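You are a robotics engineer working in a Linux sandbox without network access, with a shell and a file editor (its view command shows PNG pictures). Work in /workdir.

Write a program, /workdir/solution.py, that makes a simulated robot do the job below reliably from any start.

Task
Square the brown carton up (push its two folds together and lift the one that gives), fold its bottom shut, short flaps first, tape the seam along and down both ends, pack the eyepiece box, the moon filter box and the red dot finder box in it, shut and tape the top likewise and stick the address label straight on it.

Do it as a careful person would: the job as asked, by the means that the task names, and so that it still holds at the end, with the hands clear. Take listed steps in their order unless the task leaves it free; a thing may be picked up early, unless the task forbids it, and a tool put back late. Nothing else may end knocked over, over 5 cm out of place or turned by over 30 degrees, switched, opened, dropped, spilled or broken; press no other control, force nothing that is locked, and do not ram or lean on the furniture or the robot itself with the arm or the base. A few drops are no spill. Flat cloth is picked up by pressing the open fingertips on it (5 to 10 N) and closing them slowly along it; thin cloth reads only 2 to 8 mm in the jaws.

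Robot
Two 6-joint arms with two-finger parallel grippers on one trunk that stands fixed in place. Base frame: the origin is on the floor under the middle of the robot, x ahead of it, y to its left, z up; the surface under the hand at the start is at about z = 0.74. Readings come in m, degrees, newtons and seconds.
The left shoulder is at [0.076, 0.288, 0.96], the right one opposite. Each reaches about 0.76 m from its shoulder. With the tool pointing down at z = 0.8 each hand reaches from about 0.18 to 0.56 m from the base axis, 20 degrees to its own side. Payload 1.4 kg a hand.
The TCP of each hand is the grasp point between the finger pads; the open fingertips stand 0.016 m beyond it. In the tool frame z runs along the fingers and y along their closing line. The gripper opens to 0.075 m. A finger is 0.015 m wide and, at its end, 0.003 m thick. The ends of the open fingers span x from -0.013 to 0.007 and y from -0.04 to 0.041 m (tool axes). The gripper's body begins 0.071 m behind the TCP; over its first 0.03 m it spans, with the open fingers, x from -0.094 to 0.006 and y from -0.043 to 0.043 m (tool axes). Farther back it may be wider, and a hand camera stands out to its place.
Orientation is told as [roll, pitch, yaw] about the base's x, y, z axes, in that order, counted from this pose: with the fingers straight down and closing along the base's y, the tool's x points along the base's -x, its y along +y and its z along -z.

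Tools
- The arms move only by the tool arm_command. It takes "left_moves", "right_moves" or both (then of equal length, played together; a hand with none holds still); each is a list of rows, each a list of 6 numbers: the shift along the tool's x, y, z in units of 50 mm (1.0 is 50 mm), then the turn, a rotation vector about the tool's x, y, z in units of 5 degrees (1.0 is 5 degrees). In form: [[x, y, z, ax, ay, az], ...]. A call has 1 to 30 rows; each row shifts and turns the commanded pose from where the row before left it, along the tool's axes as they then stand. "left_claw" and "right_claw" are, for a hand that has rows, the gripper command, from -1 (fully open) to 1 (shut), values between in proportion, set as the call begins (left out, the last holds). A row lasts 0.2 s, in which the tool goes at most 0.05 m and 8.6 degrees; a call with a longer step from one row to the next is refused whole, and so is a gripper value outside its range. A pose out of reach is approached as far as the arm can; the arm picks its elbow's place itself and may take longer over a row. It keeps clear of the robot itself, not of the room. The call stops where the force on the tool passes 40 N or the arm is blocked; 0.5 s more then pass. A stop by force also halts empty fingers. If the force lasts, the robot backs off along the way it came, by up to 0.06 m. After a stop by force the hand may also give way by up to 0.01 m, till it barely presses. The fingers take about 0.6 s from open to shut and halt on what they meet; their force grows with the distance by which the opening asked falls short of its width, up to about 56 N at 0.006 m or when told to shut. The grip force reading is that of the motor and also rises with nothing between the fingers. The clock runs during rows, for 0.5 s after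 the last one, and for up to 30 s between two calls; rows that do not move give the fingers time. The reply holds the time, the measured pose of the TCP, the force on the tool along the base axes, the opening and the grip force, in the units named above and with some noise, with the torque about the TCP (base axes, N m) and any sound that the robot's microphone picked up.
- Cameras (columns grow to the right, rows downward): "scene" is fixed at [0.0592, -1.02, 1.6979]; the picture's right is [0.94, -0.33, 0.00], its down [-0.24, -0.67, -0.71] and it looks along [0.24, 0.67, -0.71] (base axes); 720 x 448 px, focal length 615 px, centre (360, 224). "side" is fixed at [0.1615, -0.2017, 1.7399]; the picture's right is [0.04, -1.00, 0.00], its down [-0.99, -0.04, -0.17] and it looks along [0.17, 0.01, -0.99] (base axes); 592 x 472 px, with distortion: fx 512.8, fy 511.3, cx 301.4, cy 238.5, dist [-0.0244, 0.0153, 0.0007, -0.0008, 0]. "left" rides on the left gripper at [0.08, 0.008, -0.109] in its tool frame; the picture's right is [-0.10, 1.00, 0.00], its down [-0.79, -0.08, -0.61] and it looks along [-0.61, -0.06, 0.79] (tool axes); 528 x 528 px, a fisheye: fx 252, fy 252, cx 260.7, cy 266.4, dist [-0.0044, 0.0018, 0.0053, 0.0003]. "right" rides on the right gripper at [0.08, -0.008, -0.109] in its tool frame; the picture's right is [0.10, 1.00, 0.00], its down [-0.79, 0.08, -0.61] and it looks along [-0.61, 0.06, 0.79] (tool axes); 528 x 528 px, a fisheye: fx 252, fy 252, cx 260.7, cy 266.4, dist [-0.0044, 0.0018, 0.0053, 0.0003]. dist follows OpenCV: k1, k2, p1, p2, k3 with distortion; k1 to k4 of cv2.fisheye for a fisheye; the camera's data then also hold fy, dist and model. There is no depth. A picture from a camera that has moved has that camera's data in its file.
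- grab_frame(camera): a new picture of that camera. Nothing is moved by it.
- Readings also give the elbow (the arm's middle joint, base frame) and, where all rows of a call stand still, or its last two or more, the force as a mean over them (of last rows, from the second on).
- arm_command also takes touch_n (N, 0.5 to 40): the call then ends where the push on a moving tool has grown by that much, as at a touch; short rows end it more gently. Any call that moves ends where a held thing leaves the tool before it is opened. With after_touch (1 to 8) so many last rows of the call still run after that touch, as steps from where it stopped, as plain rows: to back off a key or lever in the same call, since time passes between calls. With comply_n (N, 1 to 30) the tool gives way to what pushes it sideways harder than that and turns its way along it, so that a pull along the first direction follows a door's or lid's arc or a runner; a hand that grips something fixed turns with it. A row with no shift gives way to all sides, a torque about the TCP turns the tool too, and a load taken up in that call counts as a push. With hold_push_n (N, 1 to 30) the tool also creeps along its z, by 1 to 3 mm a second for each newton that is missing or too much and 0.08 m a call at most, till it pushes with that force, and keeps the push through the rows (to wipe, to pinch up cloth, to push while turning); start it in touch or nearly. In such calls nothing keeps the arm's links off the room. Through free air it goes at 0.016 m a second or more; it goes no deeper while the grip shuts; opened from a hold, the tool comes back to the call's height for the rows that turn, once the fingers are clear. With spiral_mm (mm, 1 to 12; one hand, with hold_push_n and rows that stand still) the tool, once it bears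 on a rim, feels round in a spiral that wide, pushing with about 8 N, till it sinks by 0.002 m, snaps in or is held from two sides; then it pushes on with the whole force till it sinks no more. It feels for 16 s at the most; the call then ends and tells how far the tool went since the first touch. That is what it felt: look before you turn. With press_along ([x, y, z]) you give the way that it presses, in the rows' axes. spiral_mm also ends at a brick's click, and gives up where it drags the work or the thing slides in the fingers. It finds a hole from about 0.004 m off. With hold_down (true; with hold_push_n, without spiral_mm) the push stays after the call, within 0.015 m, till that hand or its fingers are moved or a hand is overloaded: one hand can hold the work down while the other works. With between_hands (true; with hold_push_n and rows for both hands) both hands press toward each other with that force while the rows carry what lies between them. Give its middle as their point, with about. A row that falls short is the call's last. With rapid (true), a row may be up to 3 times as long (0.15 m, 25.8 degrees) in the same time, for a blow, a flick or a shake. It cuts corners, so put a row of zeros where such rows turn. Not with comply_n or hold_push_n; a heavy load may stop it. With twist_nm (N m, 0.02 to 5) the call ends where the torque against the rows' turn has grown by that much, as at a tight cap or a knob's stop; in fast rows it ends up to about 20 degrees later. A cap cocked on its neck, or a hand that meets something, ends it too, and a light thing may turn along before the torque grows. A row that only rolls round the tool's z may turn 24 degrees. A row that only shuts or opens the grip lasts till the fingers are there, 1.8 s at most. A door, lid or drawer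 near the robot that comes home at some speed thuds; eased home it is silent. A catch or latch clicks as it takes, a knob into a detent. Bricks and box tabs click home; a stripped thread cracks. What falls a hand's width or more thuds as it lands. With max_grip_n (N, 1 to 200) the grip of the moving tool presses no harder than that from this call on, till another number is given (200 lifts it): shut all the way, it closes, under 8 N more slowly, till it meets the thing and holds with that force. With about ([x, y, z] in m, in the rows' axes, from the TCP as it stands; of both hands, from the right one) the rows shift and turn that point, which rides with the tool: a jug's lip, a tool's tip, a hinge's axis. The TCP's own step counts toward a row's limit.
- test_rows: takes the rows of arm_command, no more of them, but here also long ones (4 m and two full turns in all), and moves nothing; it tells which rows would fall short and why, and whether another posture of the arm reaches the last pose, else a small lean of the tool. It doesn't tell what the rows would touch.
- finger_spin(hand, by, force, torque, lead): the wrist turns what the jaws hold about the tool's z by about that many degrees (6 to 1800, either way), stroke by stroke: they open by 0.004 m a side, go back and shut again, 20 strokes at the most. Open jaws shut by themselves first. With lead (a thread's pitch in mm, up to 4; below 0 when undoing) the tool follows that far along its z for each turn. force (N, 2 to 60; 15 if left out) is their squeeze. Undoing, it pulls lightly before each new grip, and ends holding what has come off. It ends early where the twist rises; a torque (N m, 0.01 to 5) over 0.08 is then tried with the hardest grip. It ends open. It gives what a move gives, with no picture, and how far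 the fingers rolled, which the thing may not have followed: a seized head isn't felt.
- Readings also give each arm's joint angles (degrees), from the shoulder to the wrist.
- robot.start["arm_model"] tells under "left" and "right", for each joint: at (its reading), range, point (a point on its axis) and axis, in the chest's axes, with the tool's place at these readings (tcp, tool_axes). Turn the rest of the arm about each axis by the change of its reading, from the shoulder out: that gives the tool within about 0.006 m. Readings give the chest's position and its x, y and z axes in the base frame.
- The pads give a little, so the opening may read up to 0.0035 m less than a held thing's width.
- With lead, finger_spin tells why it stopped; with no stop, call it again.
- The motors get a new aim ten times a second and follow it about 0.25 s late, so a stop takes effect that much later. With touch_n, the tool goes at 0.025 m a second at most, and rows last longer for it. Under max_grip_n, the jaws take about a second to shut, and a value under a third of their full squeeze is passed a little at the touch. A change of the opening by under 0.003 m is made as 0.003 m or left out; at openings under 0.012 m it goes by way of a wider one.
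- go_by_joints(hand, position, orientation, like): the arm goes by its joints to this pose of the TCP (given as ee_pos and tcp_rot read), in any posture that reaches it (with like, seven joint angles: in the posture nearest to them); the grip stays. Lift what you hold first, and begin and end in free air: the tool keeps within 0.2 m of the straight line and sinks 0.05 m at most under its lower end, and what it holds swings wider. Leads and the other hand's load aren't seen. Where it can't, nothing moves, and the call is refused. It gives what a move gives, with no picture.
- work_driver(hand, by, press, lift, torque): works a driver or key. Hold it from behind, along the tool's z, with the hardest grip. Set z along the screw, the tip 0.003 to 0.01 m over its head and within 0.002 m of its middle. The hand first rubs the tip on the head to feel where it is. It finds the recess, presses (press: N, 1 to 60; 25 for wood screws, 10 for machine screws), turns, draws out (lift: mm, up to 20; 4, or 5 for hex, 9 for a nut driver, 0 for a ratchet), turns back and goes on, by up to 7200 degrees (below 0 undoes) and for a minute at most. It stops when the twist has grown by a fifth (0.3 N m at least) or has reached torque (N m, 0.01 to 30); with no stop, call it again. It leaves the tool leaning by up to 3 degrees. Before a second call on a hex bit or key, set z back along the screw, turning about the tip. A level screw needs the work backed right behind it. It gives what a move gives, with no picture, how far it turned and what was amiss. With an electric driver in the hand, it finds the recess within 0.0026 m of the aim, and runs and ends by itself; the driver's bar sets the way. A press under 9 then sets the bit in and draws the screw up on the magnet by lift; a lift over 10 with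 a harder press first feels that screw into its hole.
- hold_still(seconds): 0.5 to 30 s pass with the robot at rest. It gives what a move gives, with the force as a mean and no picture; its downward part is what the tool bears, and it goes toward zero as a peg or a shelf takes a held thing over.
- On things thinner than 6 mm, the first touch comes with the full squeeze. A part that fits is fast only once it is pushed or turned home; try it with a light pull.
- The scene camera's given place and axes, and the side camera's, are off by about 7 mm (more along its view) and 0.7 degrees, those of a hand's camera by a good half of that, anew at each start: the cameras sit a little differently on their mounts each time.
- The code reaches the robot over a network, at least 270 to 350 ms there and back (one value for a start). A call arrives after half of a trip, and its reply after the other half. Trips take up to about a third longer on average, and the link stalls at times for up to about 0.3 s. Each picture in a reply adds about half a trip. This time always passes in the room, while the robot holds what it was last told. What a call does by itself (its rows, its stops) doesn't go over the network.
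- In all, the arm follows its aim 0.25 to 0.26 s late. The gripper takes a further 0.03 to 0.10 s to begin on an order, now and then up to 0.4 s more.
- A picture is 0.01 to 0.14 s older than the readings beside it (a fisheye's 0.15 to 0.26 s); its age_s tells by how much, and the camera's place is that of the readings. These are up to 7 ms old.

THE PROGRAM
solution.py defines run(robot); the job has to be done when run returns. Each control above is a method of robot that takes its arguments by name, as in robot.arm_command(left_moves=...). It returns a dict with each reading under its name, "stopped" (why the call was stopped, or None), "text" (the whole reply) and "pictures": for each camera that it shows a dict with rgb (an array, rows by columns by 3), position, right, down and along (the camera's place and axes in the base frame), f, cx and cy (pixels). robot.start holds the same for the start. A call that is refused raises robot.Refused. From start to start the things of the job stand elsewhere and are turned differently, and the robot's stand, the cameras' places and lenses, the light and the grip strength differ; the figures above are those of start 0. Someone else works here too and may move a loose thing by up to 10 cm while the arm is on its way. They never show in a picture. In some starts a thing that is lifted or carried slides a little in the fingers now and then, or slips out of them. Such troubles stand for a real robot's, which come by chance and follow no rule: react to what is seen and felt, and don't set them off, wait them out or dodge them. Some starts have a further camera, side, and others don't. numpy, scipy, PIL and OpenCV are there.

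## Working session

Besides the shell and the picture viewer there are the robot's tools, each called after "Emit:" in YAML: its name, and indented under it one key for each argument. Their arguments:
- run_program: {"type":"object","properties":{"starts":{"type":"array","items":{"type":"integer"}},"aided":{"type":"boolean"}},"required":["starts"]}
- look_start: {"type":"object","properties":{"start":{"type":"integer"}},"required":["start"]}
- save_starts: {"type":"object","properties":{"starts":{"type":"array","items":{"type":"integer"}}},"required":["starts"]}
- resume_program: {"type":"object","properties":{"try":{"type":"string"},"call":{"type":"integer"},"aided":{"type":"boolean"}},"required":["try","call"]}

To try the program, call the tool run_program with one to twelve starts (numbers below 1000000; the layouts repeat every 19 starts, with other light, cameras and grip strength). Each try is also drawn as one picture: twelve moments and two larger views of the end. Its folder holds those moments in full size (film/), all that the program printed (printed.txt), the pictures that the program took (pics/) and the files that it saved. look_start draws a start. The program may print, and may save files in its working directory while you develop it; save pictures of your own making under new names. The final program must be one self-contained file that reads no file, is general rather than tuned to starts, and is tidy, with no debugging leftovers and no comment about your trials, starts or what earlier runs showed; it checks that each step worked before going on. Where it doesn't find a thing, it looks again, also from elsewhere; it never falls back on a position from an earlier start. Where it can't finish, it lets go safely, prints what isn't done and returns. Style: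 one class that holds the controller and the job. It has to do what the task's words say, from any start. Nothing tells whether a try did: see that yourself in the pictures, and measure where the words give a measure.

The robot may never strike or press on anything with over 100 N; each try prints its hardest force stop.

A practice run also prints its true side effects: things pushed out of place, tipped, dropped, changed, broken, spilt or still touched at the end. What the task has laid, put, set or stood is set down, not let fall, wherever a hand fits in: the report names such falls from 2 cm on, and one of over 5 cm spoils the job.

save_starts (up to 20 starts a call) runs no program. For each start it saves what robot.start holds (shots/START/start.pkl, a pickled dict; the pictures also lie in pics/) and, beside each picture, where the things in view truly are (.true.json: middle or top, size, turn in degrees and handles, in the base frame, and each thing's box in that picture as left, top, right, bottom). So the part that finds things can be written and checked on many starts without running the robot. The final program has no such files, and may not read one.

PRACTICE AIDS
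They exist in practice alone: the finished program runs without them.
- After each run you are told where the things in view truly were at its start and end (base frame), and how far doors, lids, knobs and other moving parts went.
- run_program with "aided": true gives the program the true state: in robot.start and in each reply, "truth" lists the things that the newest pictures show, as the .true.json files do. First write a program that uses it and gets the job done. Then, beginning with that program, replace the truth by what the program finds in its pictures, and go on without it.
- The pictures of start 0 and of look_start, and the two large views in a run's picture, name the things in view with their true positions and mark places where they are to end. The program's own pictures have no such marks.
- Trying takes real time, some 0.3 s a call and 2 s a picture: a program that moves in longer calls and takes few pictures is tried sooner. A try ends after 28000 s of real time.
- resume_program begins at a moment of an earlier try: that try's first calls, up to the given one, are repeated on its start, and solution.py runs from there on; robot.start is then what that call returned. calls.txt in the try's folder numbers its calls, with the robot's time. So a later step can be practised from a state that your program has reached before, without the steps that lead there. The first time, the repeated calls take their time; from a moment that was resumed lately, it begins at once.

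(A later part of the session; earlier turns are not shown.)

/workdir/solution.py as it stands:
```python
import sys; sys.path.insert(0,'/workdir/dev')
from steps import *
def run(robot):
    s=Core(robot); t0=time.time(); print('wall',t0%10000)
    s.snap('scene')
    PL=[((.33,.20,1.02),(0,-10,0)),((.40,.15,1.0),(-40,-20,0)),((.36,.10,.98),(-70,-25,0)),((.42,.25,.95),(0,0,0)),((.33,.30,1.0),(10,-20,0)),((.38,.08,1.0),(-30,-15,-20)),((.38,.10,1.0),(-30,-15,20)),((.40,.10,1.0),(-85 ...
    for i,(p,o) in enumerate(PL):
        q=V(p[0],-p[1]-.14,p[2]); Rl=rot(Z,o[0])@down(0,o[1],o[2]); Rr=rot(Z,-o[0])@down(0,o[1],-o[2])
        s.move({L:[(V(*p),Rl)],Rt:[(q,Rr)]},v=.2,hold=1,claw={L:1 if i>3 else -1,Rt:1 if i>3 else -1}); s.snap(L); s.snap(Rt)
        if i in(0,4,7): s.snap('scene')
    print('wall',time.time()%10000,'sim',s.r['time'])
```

View /workdir/start0/pics/000_scene.png

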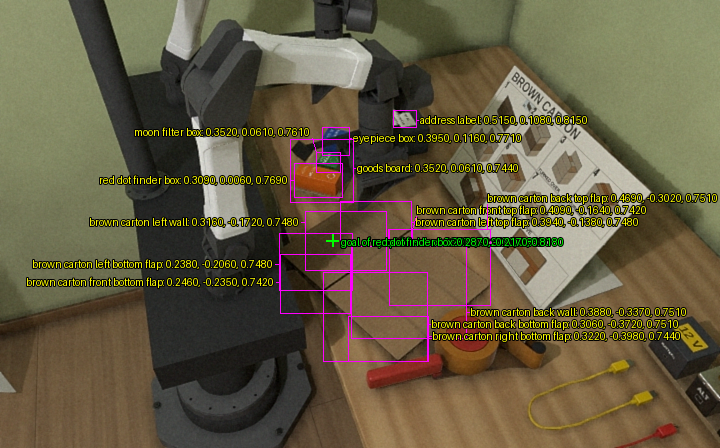

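```bash
cd /workdir; for r in 013 014 017 019 023; do echo "=== $r"; cat runs/${r}_start4/solution.py; echo "--- out"; cut -c1-200 runs/${r}_start4/printed.txt | head -60; done
```

```text
=== 013
import sys; sys.path.insert(0,'/workdir/dev')
from core import *
def run(robot):
    s=Core(robot); s.changes()
    def fr():
        t=s.T['brown carton']; c=V(*t['centre'][:2],0.74); yaw=t['yaw']
        ex=rot(Z,yaw)@X; return c-0.105*ex,c+0.255*ex,ex,rot(Z,yaw+90)
    A,C,ex,Ry=fr()
    RL=Ry@rot(X,-30)@rot(Y,-5)@DOWN; RR=Ry@rot(X,30)@rot(Y,-10)@DOWN
    s.move({L:[tcp(A-0.018*ex+0.03*Z,RL)],Rt:[tcp(C+0.018*ex+0.03*Z,RR)]})
    s.move({L:[tcp(A-0.018*ex-0.008*Z,RL)],Rt:[tcp(C+0.018*ex-0.008*Z,RR)]},v=0.035); s.show('down')
    dz={h:s.pose(h)[0][2]+0.016*s.pose(h)[1][2,2]-0.74 for h in (L,Rt)}; s.mem.update(dz=dz,A=A,C=C,ex=ex,Ry=Ry); print(dz)
    A=A+dz[L]*Z; C=C+dz[Rt]*Z
    s.servo({L:tcp(A-0.012*ex+0.000*Z,RL),Rt:tcp(C+0.012*ex+0.005*Z,RR)},n=3,tol=0.001); s.show('up')
    s.move({L:[(s.cmd[L][0]+0.016*ex,RL)],Rt:[(s.cmd[Rt][0]-0.016*ex,RR)]},v=0.03); s.show('touch'); s.snap(L); s.snap(Rt); s.mark()
    A=s.pose(L)[0]+0.016*RL[:,2]; C=s.pose(Rt)[0]+0.016*RR[:,2]
    for F,r,z in ((6,30,0),(14,30,0),(14,30,.015),(20,30,.02),(26,30,.02),(26,22,.02),(26,16,.02),(26,10,.02),(26,4,.02)):
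        RR=Ry@rot(X,r)@rot(Y,-10)@DOWN; u=unit(C+z*Z-A)
        s.move({L:[loaded(L,*tcp(A,RL),F*u-2*Z,A)],Rt:[loaded(Rt,*tcp(C+z*Z,RR),-F*u+0.5*Z,C+z*Z)]},v=0.05,w=12,hold=1,chk=False); s.show(f'F{F} r{r} W={s.T["left wall"]["now"]}'); 
        if s.T['left wall']['now']>10: break
    s.mark(); s.snap(L); s.snap(Rt)
--- out
   !! 9 right fing/roll:-11 body/roll:-11
[10] down |l 410,67,756 e3,-2,10 r0,-1,-0 F-1,1,4 w0 |r 413,-345,757 e1,-2,12 r-0,-0,-0 F0,-1,6 w0 G=460,-439,769,0,0 fT=0
{'left': np.float64(0.002186736840386061), 'right': np.float64(0.003703026920608976)}
   !! 10 right body/roll:-4 fing/roll:-3
   !! 11 right body/roll:1 fing/roll:5
[13] up |l 408,65,756 e9,5,11 r-0,-1,0 F1,5,8 w0 |r 412,-329,758 e3,-6,-1 r-1,-0,0 F2,-0,-1 w0 
[14] touch |l 408,62,756 e8,18,11 r1,-0,2 F-3,8,9 w0 |r 412,-321,758 e4,-14,-2 r-2,-1,-0 F1,-4,4 w0 C=410,-58,742,-89,0
== mark 16 t=21.4 
[17] F6 r30 W=2.0 |l 407,56,759 e-1,16,-4 r4,0,1 F-2,4,0 w0 |r 409,-315,762 e5,-21,-5 r-6,-2,-1 F-2,-3,0 w0 C=409,-53,743,-89,1
[18] F14 r30 W=2.0 |l 407,54,760 e-2,47,-26 r11,2,4 F-2,10,2 w0 |r 408,-313,762 e17,-52,-17 r-13,-5,-1 F-1,-11,0 w0 
[19] F14 r30 W=2.0 |l 407,55,760 e-2,49,-28 r12,2,4 F-2,12,-0 w0 |r 404,-313,767 e13,-51,-26 r-13,-4,-1 F1,-12,-1 w0 
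[20] F20 r30 W=2.0 |l 407,53,761 e0,71,-47 r17,3,7 F-1,18,1 w0 |r 403,-311,774 e21,-70,-35 r-18,-6,-0 F1,-18,-1 w0 C=408,-52,746,-90,2
[21] F26 r30 W=2.0 |l 407,52,761 e5,91,-67 r23,4,10 F-0,23,1 w0 |r 402,-309,776 e29,-89,-45 r-23,-9,0 F1,-24,0 w0 
[22] F26 r22 W=2.0 |l 407,52,761 e5,91,-67 r23,4,10 F-1,23,1 w0 |r 404,-307,778 e31,-95,-39 r-22,-8,-1 F1,-25,0 w0 
[23] F26 r16 W=2.0 |l 407,52,761 e5,91,-67 r23,4,10 F-2,25,1 w0 |r 405,-305,778 e30,-99,-34 r-22,-8,-2 F2,-25,0 w0 
[24] F26 r10 W=2.0 |l 407,52,761 e5,91,-67 r23,4,10 F-1,23,1 w0 |r 406,-303,777 e27,-102,-29 r-23,-6,-3 F1,-25,-0 w0 
[25] F26 r4 W=2.6 |l 407,52,761 e5,91,-67 r23,4,10 F-2,23,1 w0 |r 409,-301,778 e25,-105,-23 r-23,-5,-4 F2,-24,0 w0 C=410,-52,747,-89,3
== mark 25 t=37.2 
=== 014
import sys; sys.path.insert(0,'/workdir/dev')
from core import *
def run(robot):
    s=Core(robot); s.changes()
    ex,Ry=s.mem['ex'],s.mem['Ry']
    RL=Ry@rot(X,-30)@rot(Y,-5)@DOWN; RR=Ry@rot(X,4)@rot(Y,-10)@DOWN
    A=s.pose(L)[0]+0.016*RL[:,2]; C=s.pose(Rt)[0]+0.016*RR[:,2]
    arc=lambda t:0.15*(np.cos(np.radians(t))*ex+np.sin(np.radians(t))*Z)
    B=C-arc(7.5); print(A,C,B)
    def go(F,t,hold=1):
        C=B+arc(t); u=unit(C-A)
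        s.move({L:[loaded(L,*tcp(A,RL),F*u-2*Z,A)],Rt:[loaded(Rt,*tcp(C,RR),-F*u,C)]},v=0.08,w=15,hold=hold,chk=False); s.show(f'F{F} t{t} W={s.T["left wall"]["now"]}')
    for F,t in ((20,10),(14,10),(10,10),(7,10),(7,20),(5,30),(4,45),(3,60),(3,75),(2,90)): go(F,t)
    s.mark(); s.snap('scene'); s.snap(L); s.snap(Rt)
    s.by(Rt,0.04*ex); s.show('off'); s.call('hold_still',seconds=3); s.show('3s'); s.call('hold_still',seconds=10); s.show('13s'); s.mark()
--- out
[0.409 0.044 0.748] [ 0.412 -0.3    0.762] [ 0.409 -0.151  0.743]
[26] F20 t10 W=12.4 |l 407,53,761 e1,82,-53 r17,3,7 F-1,22,0 w0 |r 412,-299,785 e19,-90,-12 r-19,-4,-4 F2,-21,3 w0 C=410,-52,742,-89,0 W=12
[27] F14 t10 W=12.3 |l 407,55,760 e-2,59,-34 r12,2,4 F0,15,0 w0 |r 412,-301,785 e13,-66,-6 r-14,-2,-3 F-0,-15,1 w0 
[28] F10 t10 W=12.3 |l 406,56,760 e-2,44,-23 r8,2,3 F-1,11,2 w0 |r 412,-302,785 e9,-49,-3 r-10,-2,-2 F1,-12,1 w0 
[29] F7 t10 W=12.1 |l 406,57,759 e-1,32,-14 r6,1,2 F-2,9,2 w0 |r 412,-303,785 e7,-36,-2 r-7,-1,-2 F1,-8,0 w0 
[30] F7 t20 W=12.1 |l 406,57,759 e-2,33,-16 r6,1,2 F0,9,2 w0 |r 408,-300,804 e3,-39,-7 r-8,-1,-2 F0,-9,-1 w0 C=408,-51,747,-89,3
[31] F5 t30 W=11.7 |l 406,58,759 e-2,25,-11 r5,1,1 F-1,8,2 w0 |r 406,-295,827 e0,-36,-6 r-7,-0,-1 F-0,-7,-0 w0 C=408,-50,755,-90,7
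[32] F4 t45 W=11.4 |l 407,61,758 e-1,24,-11 r5,1,2 F1,7,-0 w0 |r 407,-283,858 e1,-42,-5 r-9,0,-1 F-0,-9,2 w0 C=409,-45,764,-90,12 fB=0
[33] F3 t60 W=30.0 |l 407,61,757 e-0,20,-8 r4,0,1 F-0,4,1 w0 |r 406,-263,885 e-1,-49,-2 r-11,0,-1 F0,-8,2 w0 C=409,-47,760,-90,10 W=30
[34] F3 t75 W=75.5 |l 407,61,757 e-1,20,-9 r4,0,1 F-0,4,0 w0 |r 407,-194,904 e1,-15,2 r-3,-1,-0 F-1,-4,0 w0 C=411,-49,744,-89,1 W=76
[35] F2 t90 W=91.9 |l 406,59,757 e-1,12,-5 r3,0,1 F0,2,-0 w0 |r 406,-155,910 e0,-11,3 r-2,-0,-0 F-1,-3,1 w0 C=410,-53,745,-89,1 W=92
== mark 35 t=52.5 
[39] off |l 405,57,758 e-2,10,-5 r3,0,1 F1,2,-1 w0 |r 407,-190,903 e0,-6,-4 r-2,1,-1 F2,-1,-0 w0 C=408,-55,743,-89,0 W=80
[40] 3s |l 404,56,757 e-2,10,-5 r3,0,1 F-0,1,-1 w0 |r 407,-191,903 e0,-6,-4 r-2,1,-1 F2,-0,0 w0 
[41] 13s |l 404,56,757 e-3,9,-5 r2,0,0 F-0,1,-1 w0 |r 407,-191,903 e0,-6,-4 r-2,1,-1 F1,-0,0 w0 
== mark 41 t=69.7 
=== 017
import sys; sys.path.insert(0,'/workdir/dev')
from core import *
def run(robot):
    s=Core(robot); s.changes()
    ex,Ry=s.mem['ex'],s.mem['Ry']
    RL=Ry@rot(X,-35)@rot(Y,-5)@DOWN; RR=Ry@rot(Y,-10)@DOWN
    arc=lambda t,r=0.151:r*(np.cos(np.radians(t))*ex+np.sin(np.radians(t))*Z)
    s.by(Rt,0.05*Z+0.02*ex)
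    s.move({L:[tcp(V(0.40,0.08,0.748),RL),tcp(V(0.405,0.0,0.748),RL)]},v=0.06); s.show('shift')
    t=s.T['brown carton']; A=V(*t['centre'][:2],0.746)-0.108*ex; B=A+0.21*ex
    W=s.T['left wall']['now']; P=lambda t:B+arc(t)-0.035*ex+0.003*Z
    s.move({Rt:[tcp(P(W)+0.03*Z,RR)]}); s.move({Rt:[tcp(P(W),RR)]},v=0.05)
    def go(F,ts,left=True,hold=1):
        Q=[loaded(Rt,*tcp(P(t),RR),F,P(t)) for t in ts]; d={Rt:Q}
        if left: d[L]=[loaded(L,*tcp(A,RL),2*ex-2*Z,A)]*len(Q)
        s.move(d,v=0.1,w=15,hold=hold,chk=False); s.show(f't{ts[-1]} W={s.T["left wall"]["now"]}',(Rt,))
    go(-3*Z-2*ex,[W]); go(-5*Z-4*ex,[80,90]); go(-7*Z-2*ex,[100,110]);
    s.move({L:[tcp(A-0.03*ex+0.02*Z,RL),tcp(A-0.13*ex+0.13*Z,RL)]}); s.show('left off',(Rt,))
    go(-5*Z,[120,130,140],False);  s.snap('scene')
    go(0*Z,[125,110,95,80],False); s.by(Rt,0.03*Z); s.call('hold_still',seconds=2); s.show('2s'); s.mark()
    s.snap('scene')
--- out
[60] shift |l 402,12,762 e-1,3,1 r-0,0,-0 F-1,1,1 w0 |r 404,-299,930 e-1,-0,-7 r-0,1,-0 F0,0,-1 w0 C=398,-103,742,-89,0 W=70 bT=0 bB=0
[63] t70.5 W=69.9 |r 396,-214,906 e2,-2,4 r-0,-1,0 F0,0,0 w0 C=398,-105,742,-89,0
[64] t90 W=90.7 |r 394,-156,914 e-0,-4,7 r-1,-1,0 F-2,-1,4 w0 W=91
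[65] t110 W=116.0 |r 391,-116,900 e1,-4,9 r0,-1,0 F-1,-1,3 w0 C=396,-127,743,-90,1 W=116
[66] left off |r 391,-114,899 e1,-2,8 r0,-1,0 F-1,-1,2 w0 
[67] t140 W=135.0 |r 390,-70,869 e1,-11,21 r-0,-1,0 F-3,-4,9 w0 W=135
[69] t80 W=81.9 |r 396,-197,912 e-1,-1,-1 r-0,0,-0 F1,1,2 w0 W=82
[71] 2s |l 389,144,883 e-3,-0,-6 r1,1,0 F0,-0,-1 w0 |r 394,-198,937 e-3,-2,-6 r-1,1,-0 F0,0,-1 w0 
== mark 71 t=144.3 
=== 019
import sys; sys.path.insert(0,'/workdir/dev')
from core import *
def run(robot):
    s=Core(robot); s.changes()
    t=s.T['brown carton']; c=V(*t['centre'][:2],0.825)+V(-0.035,-0.011,0)
    n={L:-Y,Rt:Y}
    def ori(h,ph): return rot(Y,ph)@rot(X,-35 if h==L else 35)@rot(Z,-20 if h==L else 20)@DOWN
    def P(h,c,ph,gap=0,F=0):
        R=ori(h,ph); at=c-n[h]*(0.1085+gap); return loaded(h,at-support(R,0,n[h]),R,F*n[h]+(0.5*Z if F else 0),at)
    def both(seq,**k): s.move({h:[P(h,*a) for a in seq] for h in n},**k)
    s.move({h:[P(h,c+0.12*Z,-20,0.04)] for h in n})
    both([(c+0.006*Z,-20,0.03)]); both([(c+0.006*Z,-20,0)],v=0.06); both([(c+0.006*Z,-20,0,4)],v=0.05,chk=False); s.show('squeeze'); s.mark()
    for z in (0.03,0.06,0.11):
        both([(c+z*Z,-20,0,4)],v=0.08,chk=False,hold=1); s.show(f'z{z}')
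    s.snap('scene')
    both([(c+0.11*Z,10,0,4)],v=0.08,chk=False,hold=1); s.show('rot')
    both([(c+0.11*Z,10,0,2)],v=0.08,chk=False,hold=1); s.show('F2')
    s.snap('scene'); s.mark()
--- out
[75] squeeze |l 348,-21,842 e-3,14,-10 r3,1,1 F0,3,1 w0 |r 346,-256,836 e2,-9,-5 r-2,0,-1 F1,-3,-1 w0 C=396,-131,742,-90,0 W=87 fT=0
== mark 75 t=150.8 
[76] z0.03 |l 345,-20,856 e-5,15,-20 r4,2,1 F-0,2,-1 w0 |r 341,-255,856 e-3,-8,-10 r-2,1,-1 F-1,-2,-2 w0 C=384,-131,756,-90,5 W=85
[77] z0.06 |l 345,-20,886 e-4,15,-19 r4,2,1 F-0,3,-1 w0 |r 342,-255,887 e-2,-8,-8 r-2,1,-1 F-0,-2,-2 w0 C=366,-131,781,-90,17
[78] z0.11 |l 346,-19,932 e-2,14,-22 r4,2,1 F1,2,-2 w0 |r 345,-255,936 e1,-8,-10 r-2,1,-1 F0,-3,-1 w0 C=322,-131,834,-89,45
[80] rot |l 348,-19,948 e-4,11,-7 r3,0,0 F-1,3,-1 w0 |r 351,-256,949 e1,-10,-4 r-2,-2,0 F-2,-2,-0 w0 G=460,-439,769,0,0
[81] F2 |l 349,-18,948 e-3,5,-3 r2,-0,-0 F-1,1,-1 w0 |r 351,-258,948 e1,-4,-1 r-0,-1,-0 F-1,-1,-0 w0 
== mark 82 t=158.8 
=== 023
import sys; sys.path.insert(0,'/workdir/dev')
from core import *
def run(robot):
    s=Core(robot); s.changes()
    c=V(0.348,-0.138,0.94)
    def ori(h,ph): return rot(Y,ph)@rot(X,-35 if h==L else 35)@rot(Z,-20 if h==L else 20)@DOWN
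    n=(L,Rt); sg={L:1,Rt:-1}
    def P(h,c,yaw,gap=0,F=0):
        Ry=rot(Z,yaw); R=Ry@ori(h,-5); nn=-sg[h]*Ry@Y; at=c-nn*(0.1085+gap); return loaded(h,at-support(R,0,nn),R,F*nn+(0.5*Z if F else 0),at)
    def both(seq,**k): s.move({h:[P(h,*a) for a in seq] for h in n},**k)
    both([(c+0.01*Z,0,0,3),(V(.36,-.11,.95),-15,0,3)],v=0.06,chk=False,hold=5); s.show('carry')
    both([(V(.36,-.11,.932),-15,0,3),(V(.385,-.117,.925),-15,0,3),(V(.395,-.12,.915),-15,0,2)],v=0.04,chk=False); s.show('down')
    both([(V(.395,-.12,.915),-15,0.03,0)],v=0.04,chk=False); s.show('free'); s.mark()
    c,u=s.upright()
    if s.dry: c=V(.41,-.12,.866); u=rot(Z,80)@X
    u=rot(Z,(s.T['left wall']['now']-90)/2)@u; print(c,u)
    Ry=rot(Z,np.degrees(np.arctan2(u[1],u[0]))-90); w=0.05
    R={L:Ry@down(-90,-48),Rt:Ry@down(90,-48)}
    def F(h,a,f=0,gap=0,r=0.058):
        a=np.radians(a); nn=sg[h]*u*np.cos(a)+Z*np.sin(a); at=c+sg[h]*.105*u+.047*Z+r*(Z*np.cos(a)-sg[h]*u*np.sin(a))+(.0035+gap)*nn
        return loaded(h,at-support(R[h],w,-nn)+0.003*Z,R[h],-f*nn,at)
    s.move({h:[F(h,0,0,0.04)] for h in n},claw={h:1-w/.0375 for h in n}); s.move({h:[F(h,0,0,0.006)] for h in n},v=0.06); s.show('pre')
    for a,f in ((0,1.5),(10,3),(25,4),(45,4),(70,4),(90,4)): s.move({h:[F(h,a,f)] for h in n},v=0.06,chk=a>80); s.show(f'a{a}')
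    s.snap('scene'); s.mark()
    s.move({h:[F(h,70),F(h,45)] for h in n},v=0.08); s.show('back')
    for a in (110,125):
        s.move({h:[F(h,90,2),F(h,a,4)] for h in n},v=0.06); s.show(f'a{a}'); s.move({h:[F(h,90),F(h,60)] for h in n},v=0.08); s.show('back')
    s.mark(); s.snap('scene')
--- out
[83] carry |l 374,8,960 e-2,8,-5 r2,-0,1 F-2,2,-1 w0 |r 321,-222,960 e2,-5,-4 r-1,1,-0 F1,-2,0 w0 C=292,-89,861,-99,71
[84] down |l 411,-3,929 e-1,4,0 r1,-0,1 F-1,1,-1 w0 |r 348,-231,927 e-5,-2,-1 r-1,1,-1 F-3,0,-1 w0 C=309,-92,866,-99,90 W=80 fT=1
[85] free |l 423,26,925 e-0,-6,2 r-1,-0,0 F1,-1,0 w0 |r 344,-264,923 e-0,2,-0 r-0,-0,-0 F0,0,-1 w0 
== mark 85 t=167.1 
[ 0.382 -0.117  0.866] [0.249 0.968 0.   ]
[87] pre |l 414,17,968 e-2,2,-7 r0,1,0 F-2,1,-1 w50 |r 348,-248,974 e-0,-1,-1 r-0,0,0 F2,-1,-0 w50 
[88] a0 |l 410,7,970 e-2,4,-7 r1,1,0 F0,0,-1 w50 |r 350,-240,975 e-1,-3,-2 r-1,0,0 F0,0,-1 w50 
[89] a10 |l 407,-4,972 e1,8,-6 r1,0,1 F2,1,0 w50 |r 352,-230,975 e-1,-7,-3 r-1,1,-1 F0,-2,0 w50 C=315,-100,866,-89,90 lB=4 rB=4 W=76
[90] a25 |l 400,-20,971 e-1,6,2 r1,0,0 F-2,2,0 w50 |r 355,-214,970 e-1,-5,-2 r-1,0,-0 F0,-2,0 w50 C=316,-103,866,-65,90 W=54
[91] a45 |l 394,-43,965 e-0,6,0 r1,0,0 F-2,3,-1 w50 |r 362,-192,970 e1,-6,1 r-1,-1,-1 F-0,-2,1 w50 C=319,-111,866,-46,90 rB=2 W=38
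[92] a70 |l 394,-51,945 e3,6,6 r0,-0,0 F-2,2,-0 w50 |r 375,-176,965 e14,-1,20 r2,-5,0 F0,-2,7 w50 C=322,-106,866,-39,90 lB=2 W=29
[93] a90 |l 394,-50,924 e3,4,9 r-0,-0,0 F1,0,2 w50 |r 365,-178,929 e5,-3,7 r1,-2,0 F1,-2,1 w50 C=306,-120,866,-30,90 fB=-1 W=33
== mark 94 t=178.8 
[95] back |l 397,-40,957 e-4,2,-16 r2,1,0 F-0,0,-1 w50 |r 361,-193,962 e-2,-3,-10 r-1,2,-1 F-1,-0,-1 w50 C=302,-132,887,-33,92 W=42
[96] a110 |l 395,-56,930 e1,-10,36 r-5,-1,-1 F2,2,10 w50 |r 372,-175,927 e15,7,27 r3,-5,1 F-2,-2,12 w50 C=308,-121,866,-26,90 W=31 fT=-2
[97] back |l 392,-54,960 e-6,1,-4 r1,1,-0 F-4,2,-3 w50 |r 364,-181,955 e-3,-3,-9 r-1,2,-0 F-0,0,-1 w50 C=302,-120,889,-29,88 W=34
[98] a125 |l 394,-44,897 e-3,-7,16 r-3,0,-1 F-2,3,2 w50 |r 363,-188,894 e8,2,7 r1,-1,0 F1,-1,3 w50 C=306,-123,866,-27,90 fT=0
[99] back |l 397,-52,950 e-1,2,-14 r2,1,0 F-1,1,-0 w50 |r 363,-180,956 e-3,-2,-8 r-1,1,-0 F0,-0,-2 w50 C=328,-152,867,-13,90 W=38
== mark 99 t=190.2 
```

```bash
cd /workdir; for r in 032 033 034; do echo "=== $r"; cat runs/${r}_start4/solution.py; echo "--- out"; cut -c1-170 runs/${r}_start4/printed.txt | head -50; done
```

```text
=== 032
import sys; sys.path.insert(0,'/workdir/dev')
from core import *
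def run(robot):
    s=Core(robot); s.changes()
    c,u=s.upright(); n=np.cross(u,Z); f=V(*s.T['back wall']['centre'][:2],0); c=f-.0767*n
    def short(h,c,u,far,lat,lean,first=False):
        n=np.cross(u,Z); o=other(h); sg=SG[h]
        Ro=side(o,u,50); Rh=side(h,u,50,0,lean); pin=c+far*.0767*n-sg*.035*u+.972*Z; hinge=c+sg*.105*u+.913*Z
        def geo(th,off=0):
            t=np.radians(th); d=Z*np.cos(t)-sg*u*np.sin(t); nn=-sg*u*np.cos(t)-Z*np.sin(t)
            return hinge+.062*d-(.0035+off)*nn+far*lat*n*np.interp(th,[40,110],[1,.4]),nn
        def at(th,F=0,off=0,b=0):
            q,nn=geo(th,off); p,R=loaded(h,q-support(Rh,0,nn),Rh,F*nn,q); return p+b,R
        if not first:
            s.move({o:[(pin+.05*Z,Ro)],h:[(at(0,0,.025)[0]+.04*Z,Rh)]},claw={o:-.3,h:1})
            s.move({o:[(pin,Ro)],h:[at(0,0,.025)]},v=.06); s.servo({o:(pin,Ro)}); s.show('at')
            s.grip(o,1,hold=5,max_grip_n=25); s.show('pinch'); s.mark()
        b=np.zeros(3)
        for th in(8,16,24,34,46,60,74,88,100,110,118):
            s.move({h:[at(th,min(7,th*.45),0,b)]},v=.05,hold=1); q,nn=geo(th); p,R=s.pose(h); m=p+support(R,0,nn); b=np.clip(b+.7*(q-m),-.03,.03)
            l=m-hinge; s.show(f'th{th}: {np.degrees(np.arctan2(-sg*l@u,l[2])):.0f} r{np.hypot(l@u,l[2])*1000:.0f} d{76-far*l@n*1000:.0f}',(h,))
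            if not s.dry and abs(s.T['left wall']['now']-90)>20: return False
        s.snap(h); s.snap('scene')
        s.move({h:[at(t) for t in(90,70,50)]},v=.08,hold=1); s.show('back')
        s.to(h,at(30,0,.02)[0]+.04*Z); s.grip(o,-.3); s.by(o,.06*Z); s.show('free'); s.snap(h); s.mark(); return True
    if not short(L,c,u,1,.061,22,True): return
    if not s.dry: c,u=s.upright(); c[2]=0
    short(Rt,c,u,-1,.02,0)
--- out
[92] th8: 8 r66 d19 |l 453,-23,978 e4,11,-1 r1,-0,1 F1,2,0 w0 lB=7
[93] th16: 15 r61 d17 |l 454,-30,972 e13,19,-0 r2,-1,4 F-1,6,0 w0 C=309,-96,866,-98,90 lB=12
[94] th24: 19 r54 d14 |l 458,-32,965 e16,20,1 r2,-2,4 F0,6,0 w0 
[95] th34: 23 r46 d12 |l 459,-33,957 e22,27,2 r3,-3,5 F0,6,2 w0 C=309,-98,866,-98,90
[96] th46: 36 r50 d12 |l 455,-49,961 e33,33,3 r3,-4,6 F0,8,2 w0 lB=30 fB=-4
[97] th60: 46 r40 d13 |l 450,-57,957 e44,33,16 r3,-6,7 F4,8,5 w0 C=306,-102,866,-97,90 lB=41 fB=-6
[98] th74: 63 r43 d15 |l 446,-67,949 e58,31,25 r2,-9,8 F5,9,6 w0 C=300,-116,866,-97,90 bB=0 lB=58 W=85 fB=-3 bT=-2
[99] th88: 64 r44 d19 |l 441,-67,948 e74,23,44 r-1,-14,9 F6,7,7 w0 C=298,-116,866,-97,90 bT=-4
[100] th100: 103 r83 d77 |l 380,-99,910 e18,-17,31 r-4,-6,-0 F1,0,2 w0 lB=106 W=87 fT=0 bT=-2
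[101] th110: 109 r75 d75 |l 385,-90,904 e3,-26,28 r-6,-4,-2 F-3,-1,2 w0 C=300,-111,867,-98,90 lB=110
[102] th118: 116 r68 d67 |l 394,-82,899 e-7,-29,25 r-6,-2,-4 F-3,-4,2 w0 C=308,-104,868,-99,89 lB=116 bB=2 fB=-1
[105] back |l 438,-73,959 e-3,-3,-11 r1,1,-0 F-2,2,-0 w0 |r 450,-173,969 e0,2,2 r0,-0,0 F-1,0,0 w3 C=307,-107,867,-98,89 lB=69
[108] free |l 458,-27,1009 e-0,-2,-10 r1,1,0 F-0,0,-0 w0 |r 449,-173,1028 e-0,2,2 r0,0,0 F-4,1,-2 w49 lB=66
== mark 109 t=205.8 
[111] at |l 313,-77,972 e1,0,-0 r0,-0,-0 F1,-1,0 w49 |r 343,-272,978 e1,0,2 r-0,0,-0 F0,-0,1 w0 
[112] pinch |l 313,-77,972 e1,-0,-0 r0,-0,-0 F1,-0,0 w3 |r 343,-272,978 e0,0,2 r-0,0,-0 F0,0,1 w0 C=309,-107,867,-96,90 fB=1 W=89
== mark 112 t=215.0 
[113] th8: 9 r65 d57 |r 348,-234,977 e2,-5,-2 r-1,0,-0 F0,-1,-0 w0 rB=5
[114] th16: 15 r62 d56 |r 349,-228,973 e3,-11,-4 r-2,0,-1 F0,-3,1 w0 rB=8 W=92
[115] th24: 19 r59 d57 |r 350,-225,969 e4,-12,-3 r-2,-0,-1 F1,-5,1 w0 rB=12 bB=0
[116] th34: 26 r54 d58 |r 352,-220,963 e6,-16,-2 r-3,-0,-1 F1,-7,1 w0 rB=18
[117] th46: 41 r49 d59 |r 355,-202,962 e8,-22,-8 r-5,-0,-3 F1,-8,2 w0 C=311,-104,866,-95,90 rB=33 W=94 bB=-2
[118] th60: 54 r47 d59 |r 357,-193,957 e9,-24,-3 r-5,-1,-3 F0,-9,6 w0 rB=44
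[119] th74: 64 r51 d63 |r 361,-185,952 e11,-26,6 r-5,-2,-4 F1,-11,9 w0 C=316,-100,866,-94,90 rB=53 fT=-2
[120] th88: 84 r65 d64 |r 365,-166,936 e13,-13,10 r-2,-3,-2 F-2,-5,6 w0 C=316,-98,866,-93,90 rB=86 W=92 bT=2
[121] th100: 95 r73 d60 |r 362,-158,923 e9,2,13 r1,-3,-0 F-1,0,4 w0 rB=99
[122] th110: 105 r70 d63 |r 365,-164,911 e8,10,13 r2,-2,0 F0,2,4 w0 C=314,-100,866,-94,90 rB=112 fT=0
[123] th118: 115 r64 d67 |r 367,-174,902 e8,11,12 r3,-2,1 F1,3,3 w0 C=311,-102,866,-95,90 rB=121 W=87 bT=0
[126] back |l 314,-73,971 e1,4,-1 r1,-0,1 F1,1,2 w3 |r 355,-186,963 e-1,0,-8 r-1,1,-0 F2,0,-0 w0 rB=66
[129] free |l 314,-75,1024 e2,2,-8 r1,0,0 F-1,1,-1 w48 |r 348,-233,1017 e-0,0,-2 r-1,0,-0 F-2,0,-2 w0 
== mark 130 t=239.4 
=== 033
import sys; sys.path.insert(0,'/workdir/dev')
from core import *
def run(robot):
    s=Core(robot); s.changes()
    c,u=s.upright(); c[2]=0; n=np.cross(u,Z)
    R={h:side(h,u,35) for h in SG}
    def at(h,th,r=.055,F=0):
        sg=SG[h]; t=np.radians(th); d=Z*np.cos(t)-sg*u*np.sin(t); nn=-sg*u*np.cos(t)-Z*np.sin(t)
        q=c+sg*.105*u+.913*Z+r*d-.0035*nn; return loaded(h,q-support(R[h],0,nn),R[h],F*nn,q)
    def both(*a,**k): s.move({h:[at(h,*x) for x in a] for h in SG},**k)
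    s.move({h:[(s.cmd[h][0]+V(0,0,1.03-s.cmd[h][0][2]),s.cmd[h][1]),(at(h,60)[0]+.05*Z,R[h])] for h in SG},claw={L:1,Rt:1})
    both((60,),(90,.055,2),(110,.055,3),v=.06,hold=2); s.show('110')
    both((90,),(55,),v=.06,hold=2); s.show('rel')
    both((90,.055,2),(110,.055,3),(120,.055,3),v=.06,hold=2); s.show('120'); s.call('hold_still',seconds=20); s.show('held')
    both((90,),(55,),v=.06,hold=2); s.show('rel')
    both((90,.055,2),(110,.055,3),(125,.055,3),(135,.055,4),v=.06,hold=2); s.show('135')
    both((145,.055,4),v=.06,hold=2); s.show('145'); s.snap('scene')
    both((120,),(90,),(55,),v=.06,hold=2); s.show('rel'); s.call('hold_still',seconds=10); s.show('wait'); s.mark()
--- out
[132] 110 |l 392,-54,917 e4,-9,18 r-3,-2,-0 F1,-1,3 w0 |r 384,-172,916 e7,4,11 r2,-2,0 F0,1,3 w0 lB=110 rB=108 bT=1
[133] rel |l 391,-42,950 e-2,-2,-9 r1,0,0 F-1,-0,-0 w0 |r 379,-185,950 e-2,1,-8 r-0,1,-0 F-0,0,-1 w0 lB=70 rB=67
[134] 120 |l 395,-52,910 e7,-13,20 r-4,-2,-1 F0,-2,3 w0 |r 383,-175,908 e7,6,11 r2,-2,0 F0,1,3 w0 lB=118 rB=117
[135] held |l 393,-51,908 e6,-13,18 r-4,-2,-1 F-0,-1,3 w0 |r 382,-175,907 e6,6,10 r2,-2,0 F0,1,3 w0 lB=120
[136] rel |l 391,-41,947 e-2,-2,-12 r1,1,0 F-0,-0,-1 w0 |r 380,-185,951 e-1,1,-8 r-0,2,-1 F-0,-0,-2 w0 lB=74 rB=70
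[137] 135 |l 388,-42,888 e1,-19,12 r-4,-1,-1 F0,-3,2 w0 |r 380,-185,893 e7,10,10 r3,-2,0 F0,2,3 w0 rB=136 lB=142
[138] 145 |l 390,-38,884 e1,-23,14 r-4,-2,-2 F1,-4,4 w0 |r 381,-192,886 e7,11,9 r3,-2,0 F1,2,4 w0 rB=146 lB=146
[140] rel |l 389,-40,946 e-4,-0,-12 r1,1,-0 F0,-1,-1 w0 |r 379,-186,952 e-2,0,-7 r-0,2,-0 F1,0,-1 w0 lB=88 rB=83
[141] wait |l 390,-40,948 e-3,-0,-11 r1,1,-0 F-0,-0,-1 w0 |r 379,-186,953 e-2,0,-6 r-0,1,-0 F0,0,-1 w0 
== mark 141 t=294.0 
=== 034
import sys; sys.path.insert(0,'/workdir/dev')
from steps import *
def run(robot):
    s=Core(robot); s.changes()
    c,u=s.upright(); c[2]=0; n=np.cross(u,Z)
    R={L:side(L,u,52,0,18),Rt:side(Rt,u,58,0,-8)}
    def geo(h,th,off=0):
        e=-SG[h]*n; t=np.radians(th); d=Z*np.cos(t)-e*np.sin(t); nn=-e*np.cos(t)-Z*np.sin(t)
        return c+.075*e+.917*Z+.060*d-(.0035+off)*nn+SG[h]*.006*u,nn
    def at(h,th,F=0,off=0,b=0):
        q,nn=geo(h,th,off); p,R_=loaded(h,q-support(R[h],0,nn),R[h],F*nn,q); return p+b,R_
    s.move({h:[(s.cmd[h][0]+V(0,0,1.03-s.cmd[h][0][2]),side(h,u,50)),(at(h,0,0,.02)[0]+.04*Z,R[h])] for h in SG})
    s.move({h:[at(h,0,0,.02)] for h in SG},v=.06); s.show('at'); s.mark()
    b={h:np.zeros(3) for h in SG}
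    for th in(6,14,24,34,46,58,70,82,90):
        s.move({h:[at(h,th,np.interp(th,[0,20,55,80],[0,8,9,5]),0,b[h])] for h in SG},v=.05,hold=1); o=''
        for h in SG:
            q,nn=geo(h,th); p,R_=s.pose(h); m=p+support(R_,0,nn); b[h]=np.clip(b[h]+.6*(q-m),-.025,.025)
        s.show(f'th{th}')
    s.snap('scene'); s.snap(L)
    s.move({h:[at(h,t) for t in(70,50,30)] for h in SG},v=.08,hold=1); s.show('back')
    s.move({h:[(at(h,30)[0]+.05*Z+.06*SG[h]*u,side(h,u,50))] for h in SG}); s.snap(L); s.snap('scene'); s.mark()
--- out
[143] at |l 281,-87,996 e-2,-0,6 r-1,-1,-0 F0,0,1 w0 |r 491,-137,983 e2,-1,-7 r-1,1,-0 F4,-1,0 w0 
== mark 143 t=298.2 
[144] th6 |l 308,-87,990 e-14,0,-5 r1,2,-1 F-2,-0,2 w0 |r 460,-134,984 e10,-4,-5 r-0,-2,-0 F4,-1,1 w0 C=309,-100,866,-97,90 bB=6 fB=4 lB=84 W=89
[145] th14 |l 318,-87,989 e-30,-3,-6 r0,5,-3 F-6,3,1 w0 |r 452,-135,984 e26,-7,-4 r-0,-6,-1 F6,-2,0 w0 C=310,-99,866,-101,90 bB=10 fB=11 W=91
[146] th24 |l 328,-89,986 e-36,-10,2 r-1,5,-5 F-8,2,2 w0 |r 447,-136,982 e41,-9,1 r0,-11,-1 F7,-2,1 w0 bB=15 fB=23
[147] th34 |l 334,-90,983 e-34,-13,15 r-3,4,-5 F-8,5,6 w0 |r 440,-135,980 e44,-9,6 r1,-12,-1 F8,-2,3 w0 bB=24 fB=27
[148] th46 |l 351,-91,968 e-19,-17,22 r-4,1,-4 F-4,1,5 w0 |r 424,-130,972 e38,-4,10 r1,-11,-1 F6,-3,5 w0 C=306,-98,866,-101,90 bB=40 fB=57 lB=87 rB=88 fT=3 bT=-1
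[149] th58 |l 357,-90,958 e-6,-17,28 r-5,-2,-2 F-2,1,5 w0 |r 415,-129,966 e31,-0,15 r2,-9,-0 F4,-2,6 w0 C=303,-97,866,-101,90 bB=51 fB=69 fT=5
[150] th70 |l 360,-96,954 e1,-15,27 r-5,-3,-1 F-3,1,3 w0 |r 416,-127,962 e23,1,18 r3,-7,-0 F4,-2,6 w0 bB=55 fB=75
[151] th82 |l 361,-100,950 e0,-15,28 r-4,-3,-1 F-2,0,4 w0 |r 417,-125,956 e24,2,23 r3,-6,-0 F4,-2,6 w0 bB=60 fB=78 lB=89
[152] th90 |l 370,-99,940 e7,-16,32 r-5,-4,-1 F-0,0,4 w0 |r 406,-123,940 e20,7,22 r4,-6,0 F2,-1,6 w0 bB=83 fB=89 rB=90
[155] back |l 336,-94,982 e3,-3,-3 r-0,-0,-1 F1,-1,0 w0 |r 436,-130,985 e-3,1,1 r-0,0,-0 F-3,0,-1 w0 C=307,-98,866,-100,90 fB=48 bB=44 lB=87 rB=87 fT=2
== mark 158 t=317.2 
```

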